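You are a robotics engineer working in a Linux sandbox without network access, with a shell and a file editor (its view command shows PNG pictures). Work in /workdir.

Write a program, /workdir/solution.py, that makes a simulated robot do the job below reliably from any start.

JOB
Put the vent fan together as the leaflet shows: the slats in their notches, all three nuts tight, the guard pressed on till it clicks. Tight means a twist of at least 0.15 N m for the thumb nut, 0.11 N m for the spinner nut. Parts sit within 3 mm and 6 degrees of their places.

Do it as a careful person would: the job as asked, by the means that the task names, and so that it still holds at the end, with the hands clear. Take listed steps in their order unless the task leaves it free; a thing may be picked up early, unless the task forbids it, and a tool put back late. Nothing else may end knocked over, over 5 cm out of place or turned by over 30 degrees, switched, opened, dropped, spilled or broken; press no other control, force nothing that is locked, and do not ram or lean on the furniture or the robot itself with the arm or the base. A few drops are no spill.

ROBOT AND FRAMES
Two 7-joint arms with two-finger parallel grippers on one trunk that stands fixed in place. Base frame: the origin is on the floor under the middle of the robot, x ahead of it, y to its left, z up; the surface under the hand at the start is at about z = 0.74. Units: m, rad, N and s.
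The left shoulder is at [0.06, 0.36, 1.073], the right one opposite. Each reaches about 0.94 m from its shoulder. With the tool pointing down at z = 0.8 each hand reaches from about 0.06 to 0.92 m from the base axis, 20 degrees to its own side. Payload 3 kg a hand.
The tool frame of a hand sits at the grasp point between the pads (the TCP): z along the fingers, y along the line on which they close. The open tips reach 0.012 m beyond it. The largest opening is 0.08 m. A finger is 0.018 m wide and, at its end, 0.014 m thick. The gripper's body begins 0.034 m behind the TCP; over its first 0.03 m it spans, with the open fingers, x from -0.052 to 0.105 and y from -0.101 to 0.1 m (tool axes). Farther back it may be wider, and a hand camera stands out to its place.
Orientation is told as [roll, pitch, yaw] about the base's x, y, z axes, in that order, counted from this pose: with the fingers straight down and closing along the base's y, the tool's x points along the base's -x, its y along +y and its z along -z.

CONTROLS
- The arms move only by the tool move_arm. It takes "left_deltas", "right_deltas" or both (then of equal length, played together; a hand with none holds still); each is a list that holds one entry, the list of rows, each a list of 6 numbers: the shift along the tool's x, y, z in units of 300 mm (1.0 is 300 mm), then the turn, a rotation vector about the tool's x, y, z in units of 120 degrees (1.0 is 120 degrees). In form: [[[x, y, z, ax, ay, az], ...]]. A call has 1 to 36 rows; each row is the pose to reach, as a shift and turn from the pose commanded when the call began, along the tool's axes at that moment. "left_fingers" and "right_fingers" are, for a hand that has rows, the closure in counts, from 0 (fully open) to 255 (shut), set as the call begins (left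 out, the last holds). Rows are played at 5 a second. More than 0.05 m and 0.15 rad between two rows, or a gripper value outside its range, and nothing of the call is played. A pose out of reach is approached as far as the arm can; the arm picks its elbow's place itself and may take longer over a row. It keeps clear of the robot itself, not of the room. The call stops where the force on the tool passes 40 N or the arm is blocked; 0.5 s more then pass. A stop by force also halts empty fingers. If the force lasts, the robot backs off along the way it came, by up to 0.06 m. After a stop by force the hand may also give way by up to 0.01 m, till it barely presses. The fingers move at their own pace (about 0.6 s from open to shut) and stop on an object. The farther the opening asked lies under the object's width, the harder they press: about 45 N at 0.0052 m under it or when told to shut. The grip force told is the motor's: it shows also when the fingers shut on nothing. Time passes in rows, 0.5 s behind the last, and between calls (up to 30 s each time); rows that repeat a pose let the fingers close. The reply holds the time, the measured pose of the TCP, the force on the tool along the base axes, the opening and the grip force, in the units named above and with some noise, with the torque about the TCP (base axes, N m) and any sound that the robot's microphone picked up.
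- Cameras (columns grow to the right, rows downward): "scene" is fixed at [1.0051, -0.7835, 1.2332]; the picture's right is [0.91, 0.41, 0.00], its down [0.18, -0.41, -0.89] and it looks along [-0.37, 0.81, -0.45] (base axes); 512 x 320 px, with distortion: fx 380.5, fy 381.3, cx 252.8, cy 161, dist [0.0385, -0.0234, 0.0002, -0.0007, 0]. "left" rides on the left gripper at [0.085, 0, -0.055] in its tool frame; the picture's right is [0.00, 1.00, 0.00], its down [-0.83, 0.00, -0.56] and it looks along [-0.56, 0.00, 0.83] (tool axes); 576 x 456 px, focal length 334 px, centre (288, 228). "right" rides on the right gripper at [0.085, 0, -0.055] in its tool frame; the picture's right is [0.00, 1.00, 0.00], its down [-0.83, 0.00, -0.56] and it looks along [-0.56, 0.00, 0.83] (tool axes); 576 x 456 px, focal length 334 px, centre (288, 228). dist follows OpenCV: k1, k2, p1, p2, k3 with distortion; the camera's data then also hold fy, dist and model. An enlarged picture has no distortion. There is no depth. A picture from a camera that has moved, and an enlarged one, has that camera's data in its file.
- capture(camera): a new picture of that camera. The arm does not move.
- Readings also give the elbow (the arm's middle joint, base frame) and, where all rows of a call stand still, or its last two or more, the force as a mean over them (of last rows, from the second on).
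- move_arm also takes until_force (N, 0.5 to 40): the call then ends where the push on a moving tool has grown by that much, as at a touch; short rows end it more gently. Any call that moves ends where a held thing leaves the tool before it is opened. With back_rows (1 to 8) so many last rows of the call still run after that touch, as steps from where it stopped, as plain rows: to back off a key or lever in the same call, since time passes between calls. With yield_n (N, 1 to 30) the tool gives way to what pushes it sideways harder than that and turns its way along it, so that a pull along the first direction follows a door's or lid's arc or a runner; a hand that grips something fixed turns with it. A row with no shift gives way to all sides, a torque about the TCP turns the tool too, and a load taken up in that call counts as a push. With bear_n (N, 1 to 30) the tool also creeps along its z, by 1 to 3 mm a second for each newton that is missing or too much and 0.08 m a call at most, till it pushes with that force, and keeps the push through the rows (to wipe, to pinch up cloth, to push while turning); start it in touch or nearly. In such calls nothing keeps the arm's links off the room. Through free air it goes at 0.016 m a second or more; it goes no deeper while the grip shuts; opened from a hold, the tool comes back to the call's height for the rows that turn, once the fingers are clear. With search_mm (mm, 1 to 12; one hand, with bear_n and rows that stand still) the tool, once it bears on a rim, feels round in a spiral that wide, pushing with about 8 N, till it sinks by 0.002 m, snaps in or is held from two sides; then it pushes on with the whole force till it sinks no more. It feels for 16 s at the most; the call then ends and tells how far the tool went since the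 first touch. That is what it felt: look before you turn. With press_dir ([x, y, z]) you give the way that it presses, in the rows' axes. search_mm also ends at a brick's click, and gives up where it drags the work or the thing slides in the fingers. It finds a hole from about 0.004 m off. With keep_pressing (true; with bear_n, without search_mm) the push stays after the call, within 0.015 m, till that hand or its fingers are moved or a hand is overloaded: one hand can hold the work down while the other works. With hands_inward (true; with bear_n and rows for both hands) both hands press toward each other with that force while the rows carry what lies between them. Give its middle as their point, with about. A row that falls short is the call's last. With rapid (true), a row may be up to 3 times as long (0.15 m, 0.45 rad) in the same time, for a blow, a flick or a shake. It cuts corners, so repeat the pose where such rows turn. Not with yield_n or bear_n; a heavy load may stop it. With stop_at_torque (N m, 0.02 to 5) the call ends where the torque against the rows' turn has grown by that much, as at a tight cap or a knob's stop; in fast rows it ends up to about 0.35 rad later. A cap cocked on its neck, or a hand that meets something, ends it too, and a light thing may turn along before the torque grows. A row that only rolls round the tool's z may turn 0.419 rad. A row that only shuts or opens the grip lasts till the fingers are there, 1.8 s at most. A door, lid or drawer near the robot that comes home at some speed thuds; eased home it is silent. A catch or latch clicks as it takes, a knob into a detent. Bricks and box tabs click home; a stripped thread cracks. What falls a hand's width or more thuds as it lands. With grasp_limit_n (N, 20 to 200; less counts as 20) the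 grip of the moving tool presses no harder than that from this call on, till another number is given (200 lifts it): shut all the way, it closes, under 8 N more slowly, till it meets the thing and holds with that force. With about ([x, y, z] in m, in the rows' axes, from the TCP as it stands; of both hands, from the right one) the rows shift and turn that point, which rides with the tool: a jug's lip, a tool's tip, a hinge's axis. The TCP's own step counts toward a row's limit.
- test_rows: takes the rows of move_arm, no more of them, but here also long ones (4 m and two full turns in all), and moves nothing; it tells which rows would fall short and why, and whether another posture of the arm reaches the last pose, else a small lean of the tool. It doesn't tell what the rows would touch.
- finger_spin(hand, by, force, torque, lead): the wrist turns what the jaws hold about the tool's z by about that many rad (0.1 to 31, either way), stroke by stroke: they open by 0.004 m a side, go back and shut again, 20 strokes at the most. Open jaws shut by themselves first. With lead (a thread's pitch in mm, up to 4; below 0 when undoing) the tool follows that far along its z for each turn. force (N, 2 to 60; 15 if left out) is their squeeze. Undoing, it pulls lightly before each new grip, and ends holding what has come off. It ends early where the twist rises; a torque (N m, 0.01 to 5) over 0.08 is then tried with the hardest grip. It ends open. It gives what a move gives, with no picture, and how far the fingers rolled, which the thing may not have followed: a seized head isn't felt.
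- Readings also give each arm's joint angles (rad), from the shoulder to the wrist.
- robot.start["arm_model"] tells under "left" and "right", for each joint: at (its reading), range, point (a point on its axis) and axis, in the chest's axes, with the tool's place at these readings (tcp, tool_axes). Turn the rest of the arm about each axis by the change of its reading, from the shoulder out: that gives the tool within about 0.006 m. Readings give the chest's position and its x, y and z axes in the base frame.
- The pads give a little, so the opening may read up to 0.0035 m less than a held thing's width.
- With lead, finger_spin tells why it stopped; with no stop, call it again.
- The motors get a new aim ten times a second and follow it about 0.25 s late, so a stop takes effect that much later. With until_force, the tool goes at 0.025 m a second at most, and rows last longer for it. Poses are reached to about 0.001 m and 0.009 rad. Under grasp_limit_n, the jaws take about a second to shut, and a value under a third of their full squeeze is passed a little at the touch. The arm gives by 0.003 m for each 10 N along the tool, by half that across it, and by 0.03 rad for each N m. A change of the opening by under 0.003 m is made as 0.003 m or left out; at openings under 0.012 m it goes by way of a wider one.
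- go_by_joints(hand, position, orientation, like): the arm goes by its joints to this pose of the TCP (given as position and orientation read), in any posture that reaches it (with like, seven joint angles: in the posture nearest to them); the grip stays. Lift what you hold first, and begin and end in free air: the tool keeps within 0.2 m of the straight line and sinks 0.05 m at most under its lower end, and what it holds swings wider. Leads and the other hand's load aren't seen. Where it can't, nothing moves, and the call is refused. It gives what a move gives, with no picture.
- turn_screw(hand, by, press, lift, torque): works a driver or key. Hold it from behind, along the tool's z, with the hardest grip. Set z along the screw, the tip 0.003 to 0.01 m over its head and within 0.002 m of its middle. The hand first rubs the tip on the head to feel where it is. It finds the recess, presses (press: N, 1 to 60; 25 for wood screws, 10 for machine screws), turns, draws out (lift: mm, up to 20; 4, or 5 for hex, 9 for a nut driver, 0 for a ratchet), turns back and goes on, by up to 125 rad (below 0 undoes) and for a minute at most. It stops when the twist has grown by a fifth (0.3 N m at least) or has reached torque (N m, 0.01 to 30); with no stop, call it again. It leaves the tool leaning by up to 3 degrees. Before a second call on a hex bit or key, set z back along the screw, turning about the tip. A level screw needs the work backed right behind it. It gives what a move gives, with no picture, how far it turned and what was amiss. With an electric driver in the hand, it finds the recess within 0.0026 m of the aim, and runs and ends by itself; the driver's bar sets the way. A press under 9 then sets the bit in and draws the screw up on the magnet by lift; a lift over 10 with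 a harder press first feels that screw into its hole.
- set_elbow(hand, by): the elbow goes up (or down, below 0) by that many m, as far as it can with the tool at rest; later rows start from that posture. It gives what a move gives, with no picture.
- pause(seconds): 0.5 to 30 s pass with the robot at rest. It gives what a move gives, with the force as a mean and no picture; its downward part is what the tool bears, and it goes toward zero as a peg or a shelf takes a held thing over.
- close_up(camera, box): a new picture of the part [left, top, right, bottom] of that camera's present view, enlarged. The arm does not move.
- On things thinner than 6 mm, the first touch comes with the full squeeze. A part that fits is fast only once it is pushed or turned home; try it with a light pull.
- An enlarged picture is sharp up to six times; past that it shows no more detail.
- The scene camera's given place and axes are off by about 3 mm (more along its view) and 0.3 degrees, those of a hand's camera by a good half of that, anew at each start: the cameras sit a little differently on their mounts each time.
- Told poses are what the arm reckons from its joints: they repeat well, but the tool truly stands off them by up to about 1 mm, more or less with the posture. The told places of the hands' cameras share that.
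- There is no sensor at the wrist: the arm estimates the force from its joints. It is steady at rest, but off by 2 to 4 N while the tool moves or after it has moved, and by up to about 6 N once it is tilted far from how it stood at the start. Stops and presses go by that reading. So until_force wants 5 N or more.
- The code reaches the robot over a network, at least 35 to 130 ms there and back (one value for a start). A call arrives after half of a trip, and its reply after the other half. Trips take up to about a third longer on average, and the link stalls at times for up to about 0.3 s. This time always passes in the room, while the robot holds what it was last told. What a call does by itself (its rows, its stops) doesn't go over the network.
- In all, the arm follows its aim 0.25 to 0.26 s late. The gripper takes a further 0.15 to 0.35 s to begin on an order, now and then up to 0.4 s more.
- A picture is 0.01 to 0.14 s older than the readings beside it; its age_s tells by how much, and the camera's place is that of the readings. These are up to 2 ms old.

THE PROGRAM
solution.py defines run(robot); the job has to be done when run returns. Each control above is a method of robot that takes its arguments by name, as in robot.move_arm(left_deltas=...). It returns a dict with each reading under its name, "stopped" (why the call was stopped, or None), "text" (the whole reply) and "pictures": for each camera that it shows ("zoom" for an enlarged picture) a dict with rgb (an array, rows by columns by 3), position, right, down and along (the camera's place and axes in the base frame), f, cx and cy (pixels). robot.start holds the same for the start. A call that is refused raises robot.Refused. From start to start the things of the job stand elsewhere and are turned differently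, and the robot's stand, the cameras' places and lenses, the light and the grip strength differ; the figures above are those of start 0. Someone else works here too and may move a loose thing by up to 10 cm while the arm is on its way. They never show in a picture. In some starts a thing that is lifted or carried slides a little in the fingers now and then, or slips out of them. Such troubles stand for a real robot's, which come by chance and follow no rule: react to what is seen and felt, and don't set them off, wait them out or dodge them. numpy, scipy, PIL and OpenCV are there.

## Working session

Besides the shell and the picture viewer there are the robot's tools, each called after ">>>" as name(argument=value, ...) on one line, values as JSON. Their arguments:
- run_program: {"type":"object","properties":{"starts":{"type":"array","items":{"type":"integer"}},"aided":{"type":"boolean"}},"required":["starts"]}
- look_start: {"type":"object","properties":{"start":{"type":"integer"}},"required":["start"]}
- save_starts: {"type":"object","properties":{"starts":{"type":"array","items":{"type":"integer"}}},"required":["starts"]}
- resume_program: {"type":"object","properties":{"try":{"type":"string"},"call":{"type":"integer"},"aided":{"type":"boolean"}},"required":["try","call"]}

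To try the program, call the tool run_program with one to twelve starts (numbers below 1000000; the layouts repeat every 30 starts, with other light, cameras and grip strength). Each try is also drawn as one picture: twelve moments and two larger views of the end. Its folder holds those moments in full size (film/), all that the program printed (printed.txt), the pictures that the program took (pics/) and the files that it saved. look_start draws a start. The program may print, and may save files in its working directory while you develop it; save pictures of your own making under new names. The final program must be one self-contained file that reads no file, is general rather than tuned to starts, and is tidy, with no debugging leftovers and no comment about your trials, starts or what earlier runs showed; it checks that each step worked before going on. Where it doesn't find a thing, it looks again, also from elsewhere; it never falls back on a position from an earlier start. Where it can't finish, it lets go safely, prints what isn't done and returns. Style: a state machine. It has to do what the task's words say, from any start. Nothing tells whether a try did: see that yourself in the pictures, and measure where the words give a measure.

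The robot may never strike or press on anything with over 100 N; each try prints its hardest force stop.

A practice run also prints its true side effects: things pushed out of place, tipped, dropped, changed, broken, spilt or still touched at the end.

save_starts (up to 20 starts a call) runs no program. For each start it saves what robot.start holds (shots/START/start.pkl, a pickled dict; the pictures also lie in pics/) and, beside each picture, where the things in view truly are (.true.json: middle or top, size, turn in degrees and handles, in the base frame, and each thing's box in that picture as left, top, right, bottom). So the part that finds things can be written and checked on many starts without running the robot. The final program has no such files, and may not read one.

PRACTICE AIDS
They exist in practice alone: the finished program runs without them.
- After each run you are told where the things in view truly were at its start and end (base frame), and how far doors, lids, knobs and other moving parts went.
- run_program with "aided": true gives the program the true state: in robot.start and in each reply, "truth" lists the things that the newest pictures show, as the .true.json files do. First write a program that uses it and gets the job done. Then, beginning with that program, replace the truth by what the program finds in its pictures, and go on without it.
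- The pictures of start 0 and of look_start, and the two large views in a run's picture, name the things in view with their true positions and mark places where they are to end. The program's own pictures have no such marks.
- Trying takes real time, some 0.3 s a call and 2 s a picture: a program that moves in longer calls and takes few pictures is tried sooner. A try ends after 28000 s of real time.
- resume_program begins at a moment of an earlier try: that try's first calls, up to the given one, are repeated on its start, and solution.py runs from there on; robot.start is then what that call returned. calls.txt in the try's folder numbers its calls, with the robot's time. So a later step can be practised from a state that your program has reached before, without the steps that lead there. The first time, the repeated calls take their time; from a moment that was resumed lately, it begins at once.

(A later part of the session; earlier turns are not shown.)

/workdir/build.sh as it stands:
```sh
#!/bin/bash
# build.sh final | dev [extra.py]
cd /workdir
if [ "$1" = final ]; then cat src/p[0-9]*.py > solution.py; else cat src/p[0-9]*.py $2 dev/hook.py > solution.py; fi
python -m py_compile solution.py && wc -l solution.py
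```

```bash
cd /workdir && cat src/p6_job.py
```

```text
# ---------------------------------------------------------------- the job

STEPS = ("survey", "slats", "housing", "thumb_nut", "wheel", "spinner", "guard", "finish")
FRAME_YAW = -45 * DEG
PITCH, THREAD = 1 * MM, 6 * MM
PROBE = 10 * DEG
PATIENCE = 8


@dataclass(frozen=True)
class Screwing:
    """How a kind of nut is done up."""
    part: Part
    stroke: float   # the turn of one grip
    twist: float    # N m that count as tight
    press: float    # how far the hand bears down in the last strokes, so that the table holds the fan


THUMB_SCREWING = Screwing(NUT_PART, 60 * DEG, 0.15, 0)
SPINNER_SCREWING = Screwing(SPINNER_PART, 180 * DEG, 0.11, 4 * MM)


class Job(Bench):
    """The leaflet's steps as states. Each looks, acts, and names the state that follows."""

    def __init__(self, robot):
        super().__init__(robot)
        self.tight_nuts, self.cracked = 0, False
        self.step = "survey"    # the step to go back to after a setback

    # ---- finding the way about

    def survey(self):
        """Calibrates the cameras; finds trays, leaflet and frame, and a spot to work on."""
        tries = self.misses["survey"]
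        self.misses["survey"] += 1
        for arm in self.arms.values():
            x, y, z = arm.pose[:3, 3]
            arm.go(upright(x, np.clip(y, -0.42, 0.42), max(z, 1.04)), opening=WIDEST)
        for arm in self.arms.values():
            arm.go(upright(0.46 + 0.05 * (0, -1, 1)[tries % 3], arm.sign * (0.22 + 0.03 * (tries % 2)), 1.05))
        views = []
        for side, arm in self.arms.items():
            mount, support = find_mount(arm.look())
            if support < 0.85:
                raise Setback(f"the {side} fingers aren't seen clearly")
            arm.mount = mount
            view = arm.look()
            self.trays[side] = find_tray(view)
            if self.trays[side] is None:
                raise Setback(f"the {side} tray is not in sight")
            arm.balance = find_balance(view, self.trays[side])
            views.append(arm.look())
        leaflet = find_leaflet(views, min(tray[:, 0].min() for tray in self.trays.values()))
        low, high = self.trays["right"][:, 1].max(), self.trays["left"][:, 1].min()
        frames = [pair for view in views for pair in find(FRAME, view, (0.65, (low + high) / 2), 0.24, TABLE)]
        if leaflet is None or not frames:
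            raise Setback("the leaflet or the frame is not in sight")
        self.leaflet, self.work = leaflet, max(frames, key=lambda pair: pair[1])[0]
        # Between the trays, with a little more room on the left for the fingers that hold the frame.
        line = carry(leaflet, [(0.133, y, 0) for y in np.arange(low, high, MM)])
        x, y, _ = min(line, key=lambda point: self.within_tray(point + (0, 4 * MM, 0)))
        self.spot = upright(x, y, TABLE, FRAME_YAW)
        return "slats"

    def on_spot(self):
        return apart(self.work, self.spot) < 10 * MM and abs(wrap(yaw_of(self.work) - yaw_of(self.spot))) < 6 * DEG

    def slide(self, arm, grips, width, gape):
        """Slides the work to its spot and turns it there, by the grip that leaves most room."""
        self.misses["slide"] += 1
        if self.misses["slide"] > 2 * PATIENCE:
            raise Setback("the work doesn't stay on its spot")
        start, turn = self.work, wrap(yaw_of(self.spot) - yaw_of(self.work))
        shift = np.r_[self.spot[:2, 3] - start[:2, 3], 0]
        way = [pose_of(shift * share) @ start for share in np.linspace(0, 1, int(np.linalg.norm(shift) / 0.012) + 2)]
        options = []
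        for angle in (turn, turn - np.sign(turn) * 2 * np.pi, turn / 2, turn / 4):
            turning = [way[-1] @ upright(0, 0, 0, a) for a in np.linspace(0, angle, int(abs(angle) / 0.1) + 2)]
            for number, grip in enumerate(grips):
                hands = [pose @ grip for pose in way + turning]
                liking = 0.3 * np.cos(arm.wrist(hands[len(hands) // 2])) - 15 * self.misses[arm.side, number]
                liking -= 4 * abs(wrap(turn - angle)) + abs(angle)
                options.append((min(self.room(arm, hand) for hand in hands) + MM * liking, number, grip, hands))
        _, number, grip, hands = max(options, key=lambda option: option[0])
        arm.travel(raised(hands[0], 0.06), gape * MM)
        if not self.sight(arm.look(), start) or apart(self.work, start) > 4 * MM:
            raise Setback("the work isn't where it was")
        arm.go(raised(self.work @ grip, 0.055))
        if arm.lower(self.work @ grip) > 3 * MM:
            self.misses[arm.side, number] += 1
            raise Setback("the fingers met something at the work")
        arm.fingers(0)
        if abs(arm.opening / MM - width) > 3.5:
            raise Setback("the fingers missed the work")
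        try:
            arm.follow([at_height(hand, arm.aim[2, 3]) for hand in hands])
        finally:
            self.work = at_height(levelled(arm.pose @ inverse(grip)), start[2, 3])
        arm.fingers(gape * MM)

    def slide_frame(self):
        bars = ((69.3, 0, np.pi / 2), (-10, 68, 0), (-10, -68, 0))
        grips = [upright(x * MM, y * MM, 21 * MM, yaw + half) for x, y, yaw in bars for half in (0, np.pi)]
        self.slide(self.use("left"), grips, 22, 34)

    def slide_case(self):
        height = (HOUSING_SEAT + HOUSING_PART.hold) * MM
        grips = [upright(*self.play, height, yaw) for yaw in np.arange(0, 2 * np.pi, np.pi / 12)]
        self.slide(self.use("right"), grips, HOUSING_PART.width, HOUSING_PART.gape)

    # ---- slats and housing

    def notch(self, x):
        """The pose of a slat in the notches at x."""
        return self.work @ upright(x * MM, 0, SLAT_SEAT * MM, -np.pi / 2)

    def feed(self, arm, x):
        """Carries the held slat over the notches at x; from the tray's front it goes low, end-on past the studs."""
        middle, goal = (raised(self.notch(place), 16 * MM) for place in (0, x))
        if self.home[0, 3] < self.work[0, 3] + 0.1:
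            return self.bring(arm, goal)
        entries = [self.hand_for(shifted(middle, x=-run_in)) for run_in in (0.15, 0.13, 0.11)]
        entry = max(entries, key=lambda hand: self.room(arm, hand))
        arm.go(at_height(arm.aim, entry[2, 3]), entry, self.hand_for(middle), self.hand_for(goal), stride=0.02)

    def sits(self, view, shape, seat, others=()):
        pose, support = fit(shape, seat, [view], lying(shape), 2 * MM, others)
        return support > (0.68 if shape is WHEEL else 0.78) and apart(pose, seat) < 2.5 * MM

    def slats(self):
        """Lays the next slat, from the label's side on."""
        view = self.locate(self.use("left"))
        if not self.on_spot():
            self.slide_frame()
            return "slats"
        empty = [x for x in NOTCHES if not self.sits(view, SLAT, self.notch(x), [(FRAME, self.work)])]
        if not empty:
            return "housing"
        arm = self.fetch(SLAT_PART, [self.notch(empty[0])], [self.notch(x) for x in NOTCHES if x not in empty])
        self.feed(arm, empty[0])
        self.work = self.confirm(FRAME, self.work, [self.inspect(arm)])
        self.set_down(arm, self.notch(empty[0]), 14 * MM, 7.5 * MM)
        self.release(arm, 13)
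        if not self.sits(self.locate(arm), SLAT, self.notch(empty[0]), [(FRAME, self.work)]):
            self.stray = SLAT_PART, self.notch(empty[0])
            raise Setback("the slat doesn't lie in its notches")
        return "slats"

    def housing(self):
        """Sets the housing over the studs."""
        self.locate(self.use("right"))
        if not self.on_spot():
            return "slats"
        goals = [self.work @ upright(0, 0, HOUSING_SEAT * MM, half) for half in (0, np.pi)]
        arm = self.fetch(HOUSING_PART, goals)
        hands = [self.hand_for(goal) for goal in goals]
        goal = goals[np.argmax([self.room(arm, hand) + MM * np.cos(arm.wrist(hand)) for hand in hands])]
        self.bring(arm, raised(goal, 20 * MM))
        self.inspect(arm)
        self.set_down(arm, goal, 17 * MM, 3 * MM)
        self.release(arm, HOUSING_PART.gape)
        view = self.overlook(arm, goal[:2, 3], 0.98)
        self.shape = TUBE
        if not self.sight(view, self.work) or not self.sits(view, HOUSING, self.on_axis(HOUSING_SEAT)):
            self.shape, self.stray = FRAME, (HOUSING_PART, goal)
            raise Setback("the housing doesn't sit on the frame")
        return "thumb_nut"

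    # ---- nuts

    def height_on_thread(self, view, shape, seat):
        """How far above its seat a nut stands on a thread; None if there is none."""
        spread = (0.4 * MM, 0.4 * MM, 3 * MM, 1e-6, 1e-6, 1e-6)
        pose, support = max((fit(shape, raised(seat, share * THREAD), [view], spread) for share in (0, 0.5, 1)),
                            key=lambda pair: pair[1])
        if support > 0.55 and apart(pose, seat) < 2.5 * MM and view.painted(shape, pose) > FAINTEST_PAINT:
            return pose[2, 3] - seat[2, 3]
        return None

    def regrip(self, screwing, seat, height, yaw):
        """Grips a nut that stands on its thread."""
        arm, part = self.right, screwing.part
        hand = upright(*seat[:2, 3], seat[2, 3] + height + part.hold * MM, yaw)
        arm.travel(raised(hand, 25 * MM), part.gape * MM)
        self.descend(arm, part, hand)
        arm.fingers(0)

    def stroke(self, screwing, angle, back, press=0.0):
        """Turns the gripped nut, lets go, turns back and grips anew; gives the twist that the nut bore at the end."""
        arm, part = self.right, screwing.part
        if not part.fills(arm):
            raise Setback(f"the fingers have lost the {part.name}")
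        arm.roll(-angle, PITCH * angle / (2 * np.pi), press)
        bearing = arm.reading("ft_torque")[2]
        arm.fingers(31 * MM)
        twist = bearing - arm.reading("ft_torque")[2]
        arm.roll(back, press=-press)
        arm.fingers(0)
        return twist

    def screw(self, screwing, height):
        """Runs the gripped nut down by about this height, then goes on in short strokes till it bears its twist.

        The short strokes follow on from each other, so that the fingers come off a corner of the nut onto a flat.
        """
        turn = 2 * np.pi * height / PITCH - 60 * DEG
        while turn > PROBE:
            angle = min(turn, screwing.stroke)
            self.stroke(screwing, angle, angle)
            turn -= angle
        tight = 0
        for bout in range(18):
            if bout > 4:
                self.stroke(screwing, 60 * DEG, 60 * DEG)
            for back in (0, 0, 3 * PROBE):
                tight += self.stroke(screwing, PROBE, back, screwing.press) > 1.5 * screwing.twist
                if tight == 2:
                    return self.clear_hands()
        raise Setback(f"the {screwing.part.name} doesn't come tight")

    def stud(self, sign=-1):
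        """The seat of the nut on the right-hand stud (or on the left-hand one)."""
        studs = [self.work @ upright(side * STUD * MM, -side * STUD * MM, NUT_SEAT * MM) for side in (-1, 1)]
        return max(studs, key=lambda stud: sign * stud[1, 3])

    def facing(self):
        """The yaw at which a hand on the right-hand stud faces the tube."""
        x, y = self.work[:2, 3] - self.stud()[:2, 3]
        return np.arctan2(y, x)

    def block(self):
        """Sets the left fingers either side of the frame's left corner, so that the frame cannot turn."""
        hand = shifted(upright(*self.work[:2, 3], self.work[2, 3] + 19 * MM, self.facing() + np.pi), x=-112 * MM)
        self.left.travel(shifted(hand, x=-20 * MM, z=40 * MM), 38 * MM)
        self.left.go(raised(hand, 22 * MM))
        if self.left.lower(hand) > 3 * MM:
            raise Setback("the left fingers met something at the frame's corner")
        self.left.fingers(26 * MM)

    def thumb_nut(self):
        """Turns a stud to the right-hand side, sets a thumb nut on it and does that up."""
        arm = self.use("right")
        view = self.locate(arm)
        if not self.on_spot():
            self.slide_case()
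            return "thumb_nut"
        yaws = [self.facing() + side * THUMB_SCREWING.stroke / 2 for side in (-1, 1)]
        height = self.height_on_thread(view, NUT, self.stud())
        if height is None:
            self.fetch(NUT_PART, built_in=[self.stud(1)])
            views = []
            for yaw in yaws:
                self.bring(arm, self.turned_for(raised(self.stud(), 20 * MM), yaw))
                views.append(self.inspect(arm))
            self.work = self.confirm(BASE, self.work, views, [(TUBE, self.on_axis(0))])
            stud, _ = self.measure(BARE_STUD, self.stud(), views, (1 * MM, 1 * MM, 1e-6, 1e-6, 1e-6, 1e-6))
            self.set_down(arm, self.turned_for(raised(stud, THREAD), yaws[1]), 8 * MM, 2 * MM)
            self.load, height = None, THREAD
        else:
            self.regrip(THUMB_SCREWING, self.stud(), height, yaws[1])
            height -= 1.5 * MM
        self.block()
        self.screw(THUMB_SCREWING, height)
        height = self.height_on_thread(self.locate(self.use("right")), NUT, self.stud())
        if height is None or height > 2.5 * MM:
            raise Setback("the thumb nut isn't down")
        self.tight_nuts += 1
        if self.tight_nuts == 2:
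            return "wheel"
        self.spot = self.spot @ upright(0, 0, 0, np.pi)
        return "thumb_nut"

    # ---- what goes on the shaft and the tube

    def over_tube(self, part, yaw, others=()):
        """Fetches a part and holds it over the shaft; gives its pose there at the height of the frame's underside."""
        arm = self.fetch(part)
        self.bring(arm, self.turned_for(at_height(self.on_axis(0), OVER_TUBE), yaw))
        view = self.inspect(arm)
        if part is GUARD_PART:
            self.work = self.confirm(BASE, self.work, [view], [(TUBE, self.on_axis(0)), (CAPPED, self.on_axis(15))])
            return self.turned_for(self.on_axis(0), yaw)
        housing = self.confirm(HOUSING, self.on_axis(HOUSING_SEAT), [view], others)
        return self.turned_for(raised(housing, -HOUSING_SEAT * MM), yaw)

    def wheel(self):
        """Slips the fan wheel onto the shaft."""
        arm = self.use("left")
        if self.sits(self.locate(arm), WHEEL, self.on_axis(WHEEL_SEAT), [(TUBE, self.on_axis(0))]):
            return "spinner"
        self.set_down(arm, raised(self.over_tube(WHEEL_PART, 0), WHEEL_SEAT * MM), 36 * MM, 2.5 * MM)
        self.release(arm, 38)
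        return "wheel"

    def spinner(self):
        """Sets the spinner nut on the shaft and does it up."""
        arm, yaw = self.use("right"), 170 * DEG
        height = self.height_on_thread(self.locate(arm), SPINNER, self.on_axis(SPINNER_SEAT))
        if height is None:
            axis = self.over_tube(SPINNER_PART, yaw, [(WHEEL, self.on_axis(WHEEL_SEAT))])
            self.set_down(arm, raised(axis, SPINNER_SEAT * MM + THREAD), 8 * MM, 2 * MM)
            self.load, height = None, THREAD
        else:
            self.regrip(SPINNER_SCREWING, self.on_axis(SPINNER_SEAT), height, yaw)
            height -= 1.5 * MM
        self.screw(SPINNER_SCREWING, height)
        height = self.height_on_thread(self.locate(arm), SPINNER, self.on_axis(SPINNER_SEAT))
        if height is None or height > 2.5 * MM:
            raise Setback("the spinner nut isn't down")
        return "guard"

    def guard(self):
        """Sets the guard on the tube and presses till it clicks."""
        arm = self.use("left")
        self.locate(arm)
        seat = raised(self.over_tube(GUARD_PART, 0), GUARD_SEAT * MM)
        self.cracked |= self.link.heard("crack")
        self.link.sounds.clear()
        self.set_down(arm, seat, 14 * MM, 4 * MM)
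        for _ in range(3):
            arm.press([arm.aim] * 15, 30)
            if self.link.heard("snap", "click"):
                self.release(arm, GUARD_PART.gape)
                self.shape = CAPPED
                return "finish"
        raise Setback("the guard doesn't click")

    def finish(self):
        """Checks that the guard sits, and takes the hands away."""
        self.locate(self.use("left"))
        self.park(self.left)
        print("Not done: a thread has cracked." if self.cracked else "Done.")

    # ---- after a setback

    def recover(self):
        """Lays a held part back, notes a lost one, and lifts the hands."""
        if self.load:
            part, arm = self.load.part, self.arms[self.load.part.side]
            arm.fingers(0)
            if part.fills(arm):
                self.put_back(arm)
            else:
                self.stray, self.load = (part, arm.pose), None
        self.clear_hands()
        return "retrieve" if self.stray else "slats" if self.step == "housing" else self.step

    def retrieve(self):
        """Looks for a part that has gone astray, and takes it up to lay it back on its tray."""
        part, place = self.stray
        shape = STRAY_SLAT if part.name == "slat" else part.shape
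        arm, tray, work = self.use(part.side), self.trays[part.side].mean(0), self.work[:2, 3]
        if self.home is None or not shape.period:
            self.home = self.vacancy(arm)
        floors = TABLE + MM * np.array([2, 14, 26] + [40, 56, 70, 84] * (shape is not STRAY_SLAT))
        aside = 0.04 * np.array([np.sin(self.misses[part.name]), np.cos(self.misses[part.name])])
        for centre in (place[:2, 3], (tray + work) / 2, tray, work):
            views = [self.overlook(arm, centre + side * aside, 0.98) for side in (-1, 1)]
            for pose, _ in find_askew(shape, views, centre, 0.12, floors):
                if all(np.linalg.norm(shape.middle(pose) - shape.middle(fellow)) > 8 * MM for fellow in self.fellows):
                    self.stray = part, pose
                    if shape is STRAY_SLAT and overturned(pose):
                        self.turn_over(pose, views)
                    else:
                        self.pick(arm, SLAT_PART if shape is STRAY_SLAT else part, pose, views)
                        arm.rise(20 * MM)
                    return "recover"
        self.stray = None
        return "recover"

    def turn_over(self, pose, views):
        """Takes a slat that lies on its side or back by a pin, and holds it out to the right hand."""
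        left, right, axle = self.left, self.right, pose_of((0, 0, 4.5 * MM))
        unroll = axle @ posed((0, 0, 0), (-angles_of(pose)[0], 0, 0)) @ inverse(axle)
        pins = [upright(0, 0, PIN_PART.hold * MM, yaw) @ pose_of((-66.5 * MM, 0, 0)) for yaw in (0, np.pi)]
        pins.sort(key=lambda pin: self.cramped(PIN_PART, pose @ unroll @ pin) - self.room(left, pose @ unroll @ pin))
        pin = pins[self.misses["slat"] // 2 % 2]
        grip = unroll @ pin
        self.seize(left, PIN_PART, self.approach(left, PIN_PART, pose, grip, ASKEW, views), grip, 3 * MM)
        self.load.pose = inverse(pin)
        left.travel(upright(self.spot[0, 3], 0.03, 0.96, -np.pi / 2))
        ready = posed(carry(left.pose, (172 * MM, 0, -8.5 * MM)), (np.pi / 2, 0, 0))
        right.go(ready, opening=40 * MM)
        try:
            self.roll_upright(left.pose @ inverse(grip))
        finally:
            right.fingers(40 * MM)
            right.advance(-60 * MM)
            right.roll(right.within_wrist(step_between(right.aim, ready)[5]))
            self.park(right)

    def roll_upright(self, pose):
        """The right hand takes the held slat's free end and rolls it upright; the left takes it anew by its ridge."""
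        left, right = self.left, self.right
        turn = right.within_wrist(np.arctan2(-pose[0, 2], pose[2, 2]))
        right.roll(turn)
        right.advance(60 * MM)
        right.fingers(0)
        if abs(right.opening - 9.5 * MM) > 3 * MM:
            raise Setback("the right fingers missed the slat")
        held = inverse(right.aim) @ pose
        self.release(left, PIN_PART.gape)
        left.go(raised(left.aim, 0.1))
        right.roll(-turn)
        pose = levelled(right.aim @ held)
        grip = upright(0, 0, SLAT_PART.hold * MM, yaw_of(left.aim) - yaw_of(pose)) @ pose_of((-20 * MM, 0, 0))
        self.seize(left, SLAT_PART, self.approach(left, SLAT_PART, pose, grip, ASKEW), grip)

    def give_up(self):
        """Says what is left to do, lays a held part back and lifts the hands."""
        print("Not done:", ", ".join(STEPS[STEPS.index(self.step):]))
        for wind_up in (self.recover, self.clear_hands):
            with suppress(Setback):
                wind_up()


def run(robot):
    job, state, setbacks = Job(robot), STEPS[0], Counter()
    while state:
        if state in STEPS:
            job.step = state
        try:
            state = getattr(job, state)()
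        except Setback as setback:
            print(f"{state}: {setback}")
            setbacks[job.step] += 1
            state = "recover" if setbacks[job.step] <= PATIENCE else "give_up"
```

View /workdir/pics/t163.png

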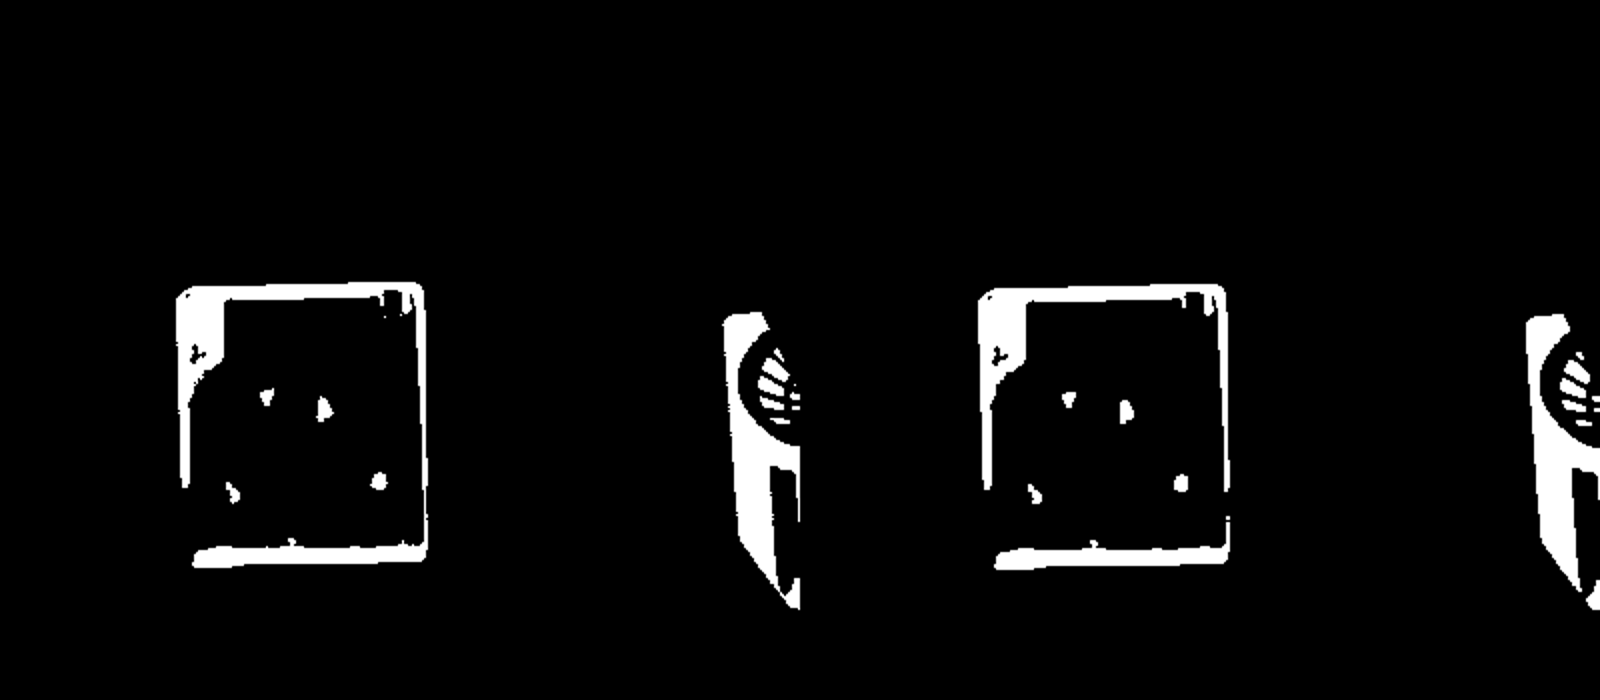

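```bash
cd /workdir && cat dev/lib.py | head -80 && ls dev && ls runs | tail -20 && head -30 runs/048_start163/log.txt
```

```text
import sys,glob,pickle,json,os
for _f in sorted(glob.glob('/workdir/src/p[123]*.py')): exec(compile(open(_f).read(),_f,'exec'))
sys.path.insert(0,'/workdir/dev'); import tk
def loadv(path,h,mount=None):
    p=pickle.load(open(path,'rb'))
    if 'last' in p: place,op=p['last'][h+'_position'],p['last'][h+'_opening']
    else:
        told=np.c_[p['right'],p['down'],p['along']]; place=p['position']-told@MOUNT[:3,:3].T@MOUNT[:3,3]; op=0.08
    return View(p,place,op,MOUNT if mount is None else mount)
def overlay(v,items,k=2,crop=True,others=()):
    im=cv2.resize(v.rgb,None,fx=k,fy=k,interpolation=cv2.INTER_CUBIC); allp=[]
    for shape,pose in items:
        e=v.edges(shape,pose,0.4*MM,others)
        if e is None: continue
        px=(v.project(e['points'])[0]+0.5)*k-0.5; allp.append(px)
        ok=e['found']&(np.abs(e['offset'])<np.maximum(0.35*MM*e['scale'],0.8))
        for q,o in zip(px,ok): cv2.circle(im,(int(q[0]*16),int(q[1]*16)),14,(0,255,0) if o else (255,0,0),-1,cv2.LINE_AA,4)
    if crop and allp:
        a=np.vstack(allp);lo=np.maximum(a.min(0)-25,0).astype(int);hi=(a.max(0)+25).astype(int); im=im[lo[1]:hi[1],lo[0]:hi[0]]
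    return im
def sheet(ims,f,cols=3,w=520,h=None):
    h=h or int(w*0.8); out=[]
    for i in ims:
        s=min(w/i.shape[1],h/i.shape[0]); out.append(cv2.resize(i,None,fx=s,fy=s,interpolation=cv2.INTER_AREA if s<1 else cv2.INTER_CUBIC))
    tk.save(out,f,cols)
def show(T): return np.round(np.r_[T[:3,3]*1000,Rotation.from_matrix(T[:3,:3]).as_euler('xyz',degrees=True)],2)
def bundle(items,views,mount=None,free=(2e-3,2e-3,1e-6,4e-3,4e-3,4e-3),spread=(.01,.01,.003,1e-6,1e-6,.1)):
    """items: [shape,pose]; one camera mount for all views"""
    mount=MOUNT.copy() if mount is None else mount.copy(); m0=mount.copy(); n=len(items); p0=[it[1].copy() for it in items]
    for span in np.r_[np.geomspace(4*MM,.4*MM,10),[.4*MM]*4]:
        H=np.diag(1/np.square(np.r_[free,np.tile(spread,n)]))
        err=[np.r_[a[:3,3]-b[:3,3],Rotation.from_matrix(a[:3,:3]@b[:3,:3].T).as_rotvec()] for a,b in [(m0,mount)]+[(a,it[1]) for a,it in zip(p0,items)]]
        g=H@np.concatenate(err); res=[]
        for v in views:
            v.camera=v.hand@mount
            for i,(sh,T) in enumerate(items):
                e=v.edges(sh,T,span)
                if e is None: continue
                J=np.zeros((len(e['offset']),6+6*n))
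                J[:,6+6*i:12+6*i]=np.c_[e['gain'],np.cross(e['points']-T[:3,3],e['gain'])]
                J[:,:3]=-e['gain']@v.hand[:3,:3]; J[:,3:6]=-np.cross(e['points']-v.camera[:3,3],e['gain'])@v.hand[:3,:3]
                H=H+J.T@(J*e['weight'][:,None]); g=g+J.T@(e['weight']*e['offset']); res.append(np.sqrt(np.average(e['offset']**2,weights=e['weight']+1e-9)))
        d=np.linalg.solve(H,g)
        mount=pose_of(mount[:3,3]+d[:3],spin(d[3:6])@mount[:3,:3])
        for i,it in enumerate(items):
            s=d[6+6*i:12+6*i]; it[1]=pose_of(it[1][:3,3]+s[:3],spin(s[3:])@it[1][:3,:3])
    for v in views: v.camera=v.hand@mount
    return mount,res
def dmount(m): return np.round(np.r_[(m[:3,3]-MOUNT[:3,3])*1e3,Rotation.from_matrix(m[:3,:3]@MOUNT[:3,:3].T).as_rotvec()*1e3],2)
def groupfix(shape,obs,span=1*MM,others=()):
    """per edge group: least-squares shift (lateral, z) in mm over (view,pose) pairs"""
    out={}
    for v,T in obs:
        e=v.edges(shape,T,span,others)
        if e is None: continue
        t=shape.tangents[e['keep']]; lat=np.cross(t,[0,0,1.]); up=np.cross(lat,t); gl=e['gain']@T[:3,:3]*MM
        for g,a,b,o,w,f in zip(shape.groups[e['keep']],(gl*lat).sum(1),(gl*up).sum(1),e['offset'],e['weight'],e['found']): out.setdefault(g,[]).append((a,b,o,w,f))
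    for g in sorted(out):
        a=np.array(out[g]);J=a[:,:2];w=a[:,3]
        d=np.linalg.solve(J.T@(J*w[:,None])+np.eye(2)*.5,J.T@(w*a[:,2])); l=(J[:,0]*w)@a[:,2]/((J[:,0]**2)@w+1e-9)
        P=shape.points[shape.groups==g]*1e3; t=shape.tangents[shape.groups==g][0]
        print(f'g{g} p0={np.round(P[0],1)} out={np.round(np.cross(t,[0,0,1]))} n={len(a)} found={a[:,4].mean():.2f} w={w.mean():.2f} lat,z={np.round(d,2)} latonly={l:.2f}')
np.set_printoptions(suppress=True,linewidth=200)
def calib(v):
    f=v.fingers; r=find_mount(v); v.fingers=f; return r
def startmount(s,h):
    st=pickle.load(open(f'/workdir/shots/{s}/start.pkl','rb')); return calib(View(st['pictures'][h],st[h+'_position'],.08,MOUNT))[0]
FLAT=(.01,.01,.001,1e-6,1e-6,.1); ROUND=(.01,.01,.001,1e-6,1e-6,1e-6)
from PIL import Image
_BAL={}
def runview(run,i,raw=False):
    """view number i (1-based) of a run folder"""
    d=glob.glob(f'/workdir/runs/{run}')[0]; V=pickle.load(open(d+'/views.pkl','rb')); meta,place,op,mount,*bal=V[i-1]
    if bal: bal=bal[0]
    elif raw: bal=np.ones(3)
    else:
        k=2 if np.allclose(mount,V[1][3]) else 4
        if (d,k) not in _BAL: w=runview(run,k,True); _BAL[d,k]=find_balance(w,find_tray(w))
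        bal=_BAL[d,k]
    for f in sorted(glob.glob(d+'/pics/*.json')):
askew.pkl
askew2.pkl
askew_old.pkl
base.py
bench_case.py
c1.py
c2.py
c3.py
c4.py
case_views.pkl
cut.sh
dig.py
drop.py
drops.py
e1.py
e10.py
e11.py
e12.py
e2.py
e3.py
e4.py
e5.py
e6.py
e7.py
e8.py
e9.py
ed.py
elbow.py
feedchk.py
h1.py
h2.py
hook.py
lay.py
leaf.py
lib.py
margins.py
mounts.pkl
s1.py
s2.py
s3.py
s4.py
s5.py
s6.py
s7.py
s8.py
slatobs.pkl
slips.py
strokes.py
t1.py
t10.py
t11.py
t12.py
t2.py
t3.py
t4.py
t5.py
t6.py
t7.py
t8.py
t9.py
tk.py
tw.sh
twist.py
v1.py
v2.py
v3.py
x1.py
x2.py
x3.py
x4.py
x5.py
x6.py
x7.py
046_start48
046_start49
046_start50
046_start51
047_start100
047_start102
047_start103
047_start109
047_start72
047_start73
047_start79
047_start80
048_start156
048_start157
048_start158
048_start162
048_start163
048_start170
048_start193
048_start73
== survey
#1 move_a L t=1.0 n=2 {'left_fingers': 0} p=[550.1, 246.1, 1067.5] o=[-0.1, -0.1, 0.0] F=[0.1, -0.1, 0.0] Tz=-0.01 j=[0.112, -0.127, 0.113] w=1 op=80.0 g=0.0 
#2 move_a R t=3.0 n=7 {'right_fingers': 0} p=[396.9, -419.4, 1040.7] o=[-0.1, -0.1, -0.1] F=[0.1, -0.4, 0.5] Tz=-0.14 j=[-0.433, -0.641, 0.255] w=4 op=80.0 g=0.1 
#3 move_a L t=4.4 n=4  p=[459.5, 220.3, 1049.8] o=[-0.1, -0.1, 0.0] F=[-1.2, 1.9, -0.4] Tz=-0.02 j=[0.166, -0.356, 0.164] w=6 op=80.0 g=0.0 
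#4 move_a R t=6.4 n=7  p=[459.8, -219.3, 1050.1] o=[0.0, -0.1, 0.0] F=[-0.3, 0.6, 1.5] Tz=-0.06 j=[-0.298, -0.426, 0.606] w=9 op=80.0 g=0.0 
#5 PIC 1 {'camera': 'left'}
   fit PADS v=[1] 455.1 219.9 1053.0 -0.3 -0.0 0.1 q=0.66 moved=[ 0.7 -0.7 -1.4]
   fit PADS v=[1] 455.1 219.9 1053.0 -0.3 -0.0 0.1 q=0.66 moved=[-1.2 -0.7  1.5]
   fit PADS v=[1] 458.5 222.3 1050.7 -0.2 -0.0 0.0 q=1.00 moved=[0.2 1.7 2.1]
   fit PADS v=[1] 458.6 222.2 1046.7 -0.2 -0.0 0.0 q=0.63 moved=[-1.7  1.7  1. ]
   fit PADS v=[1] 461.5 220.4 1043.5 -0.2 -0.0 0.0 q=0.55 moved=[-0.8 -0.2  0.7]
   fit PADS v=[1] 455.1 219.9 1055.2 -0.1 -0.1 -0.0 q=0.60 moved=[-0.9 -0.7 -0.3]
   fit PADS v=[1] 458.5 222.3 1050.7 -0.2 -0.0 0.0 q=1.00 moved=[ 0.5  1.7 -1.9]
   fit PADS v=[1] 458.5 222.3 1050.7 -0.2 -0.0 0.0 q=1.00 moved=[-1.5  1.7  1. ]
   fit PADS v=[1] 460.8 220.7 1049.3 -0.2 -0.1 0.1 q=0.69 moved=[-1.1  0.1  2.5]
   fit PADS v=[1] 462.9 219.5 1044.3 -0.1 -0.0 -0.0 q=0.59 moved=[-1.  -1.1  0.3]
   fit PADS v=[1] 458.5 222.3 1056.7 -0.2 -0.1 0.0 q=0.65 moved=[0.8 1.7 0.1]
   fit PADS v=[1] 458.5 222.3 1054.9 -0.2 -0.0 0.0 q=0.70 moved=[-1.2  1.7  1.2]
   fit PADS v=[1] 460.9 220.7 1049.3 -0.2 -0.1 0.1 q=0.69 moved=[-0.8  0.1 -1.5]
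   fit PADS v=[1] 461.9 220.1 1048.6 -0.2 -0.1 0.1 q=0.55 moved=[-1.7 -0.5  0.7]
   fit PADS v=[1] 462.9 219.4 1047.9 -0.3 -0.1 0.1 q=0.46 moved=[-2.7 -1.2  2.8]
#6 PIC 2 {'camera': 'left'}
#7 PIC 3 {'camera': 'left'}
#8 PIC 4 {'camera': 'right'}
   fit PADS v=[4] 455.7 -220.5 1051.7 0.1 -0.1 -0.1 q=0.54 moved=[ 1.5 -1.2 -3. ]
   fit PADS v=[4] 455.7 -220.6 1051.1 -0.1 -0.0 0.0 q=0.67 moved=[-0.4 -1.3 -0.8]
   fit PADS v=[4] 459.3 -218.2 1048.8 0.0 -0.1 -0.1 q=1.00 moved=[ 1.1  1.1 -0.2]
   fit PADS v=[4] 459.2 -218.2 1048.8 0.0 -0.1 -0.1 q=1.00 moved=[-0.9  1.1  2.7]
   fit PADS v=[4] 459.3 -218.2 1044.4 -0.0 -0.1 -0.0 q=0.38 moved=[-2.8  1.1  1.2]
   fit PADS v=[4] 455.7 -220.6 1057.3 0.0 -0.1 -0.1 q=0.32 moved=[-0.2 -1.3  1.4]
```

```bash
cd /workdir && ./build.sh final && awk 'length>120' solution.py | wc -l; python -m pyflakes solution.py 2>&1 | head; grep -n "open(\|pickle\|truth\|print(" solution.py; cp solution.py solution_final_v9.py
```

```text
1598 solution.py
0
python3.13: No module named pyflakes
1503:        print("Not done: a thread has cracked." if self.cracked else "Done.")
1582:        print("Not done:", ", ".join(STEPS[STEPS.index(self.step):]))
1596:            print(f"{state}: {setback}")
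```

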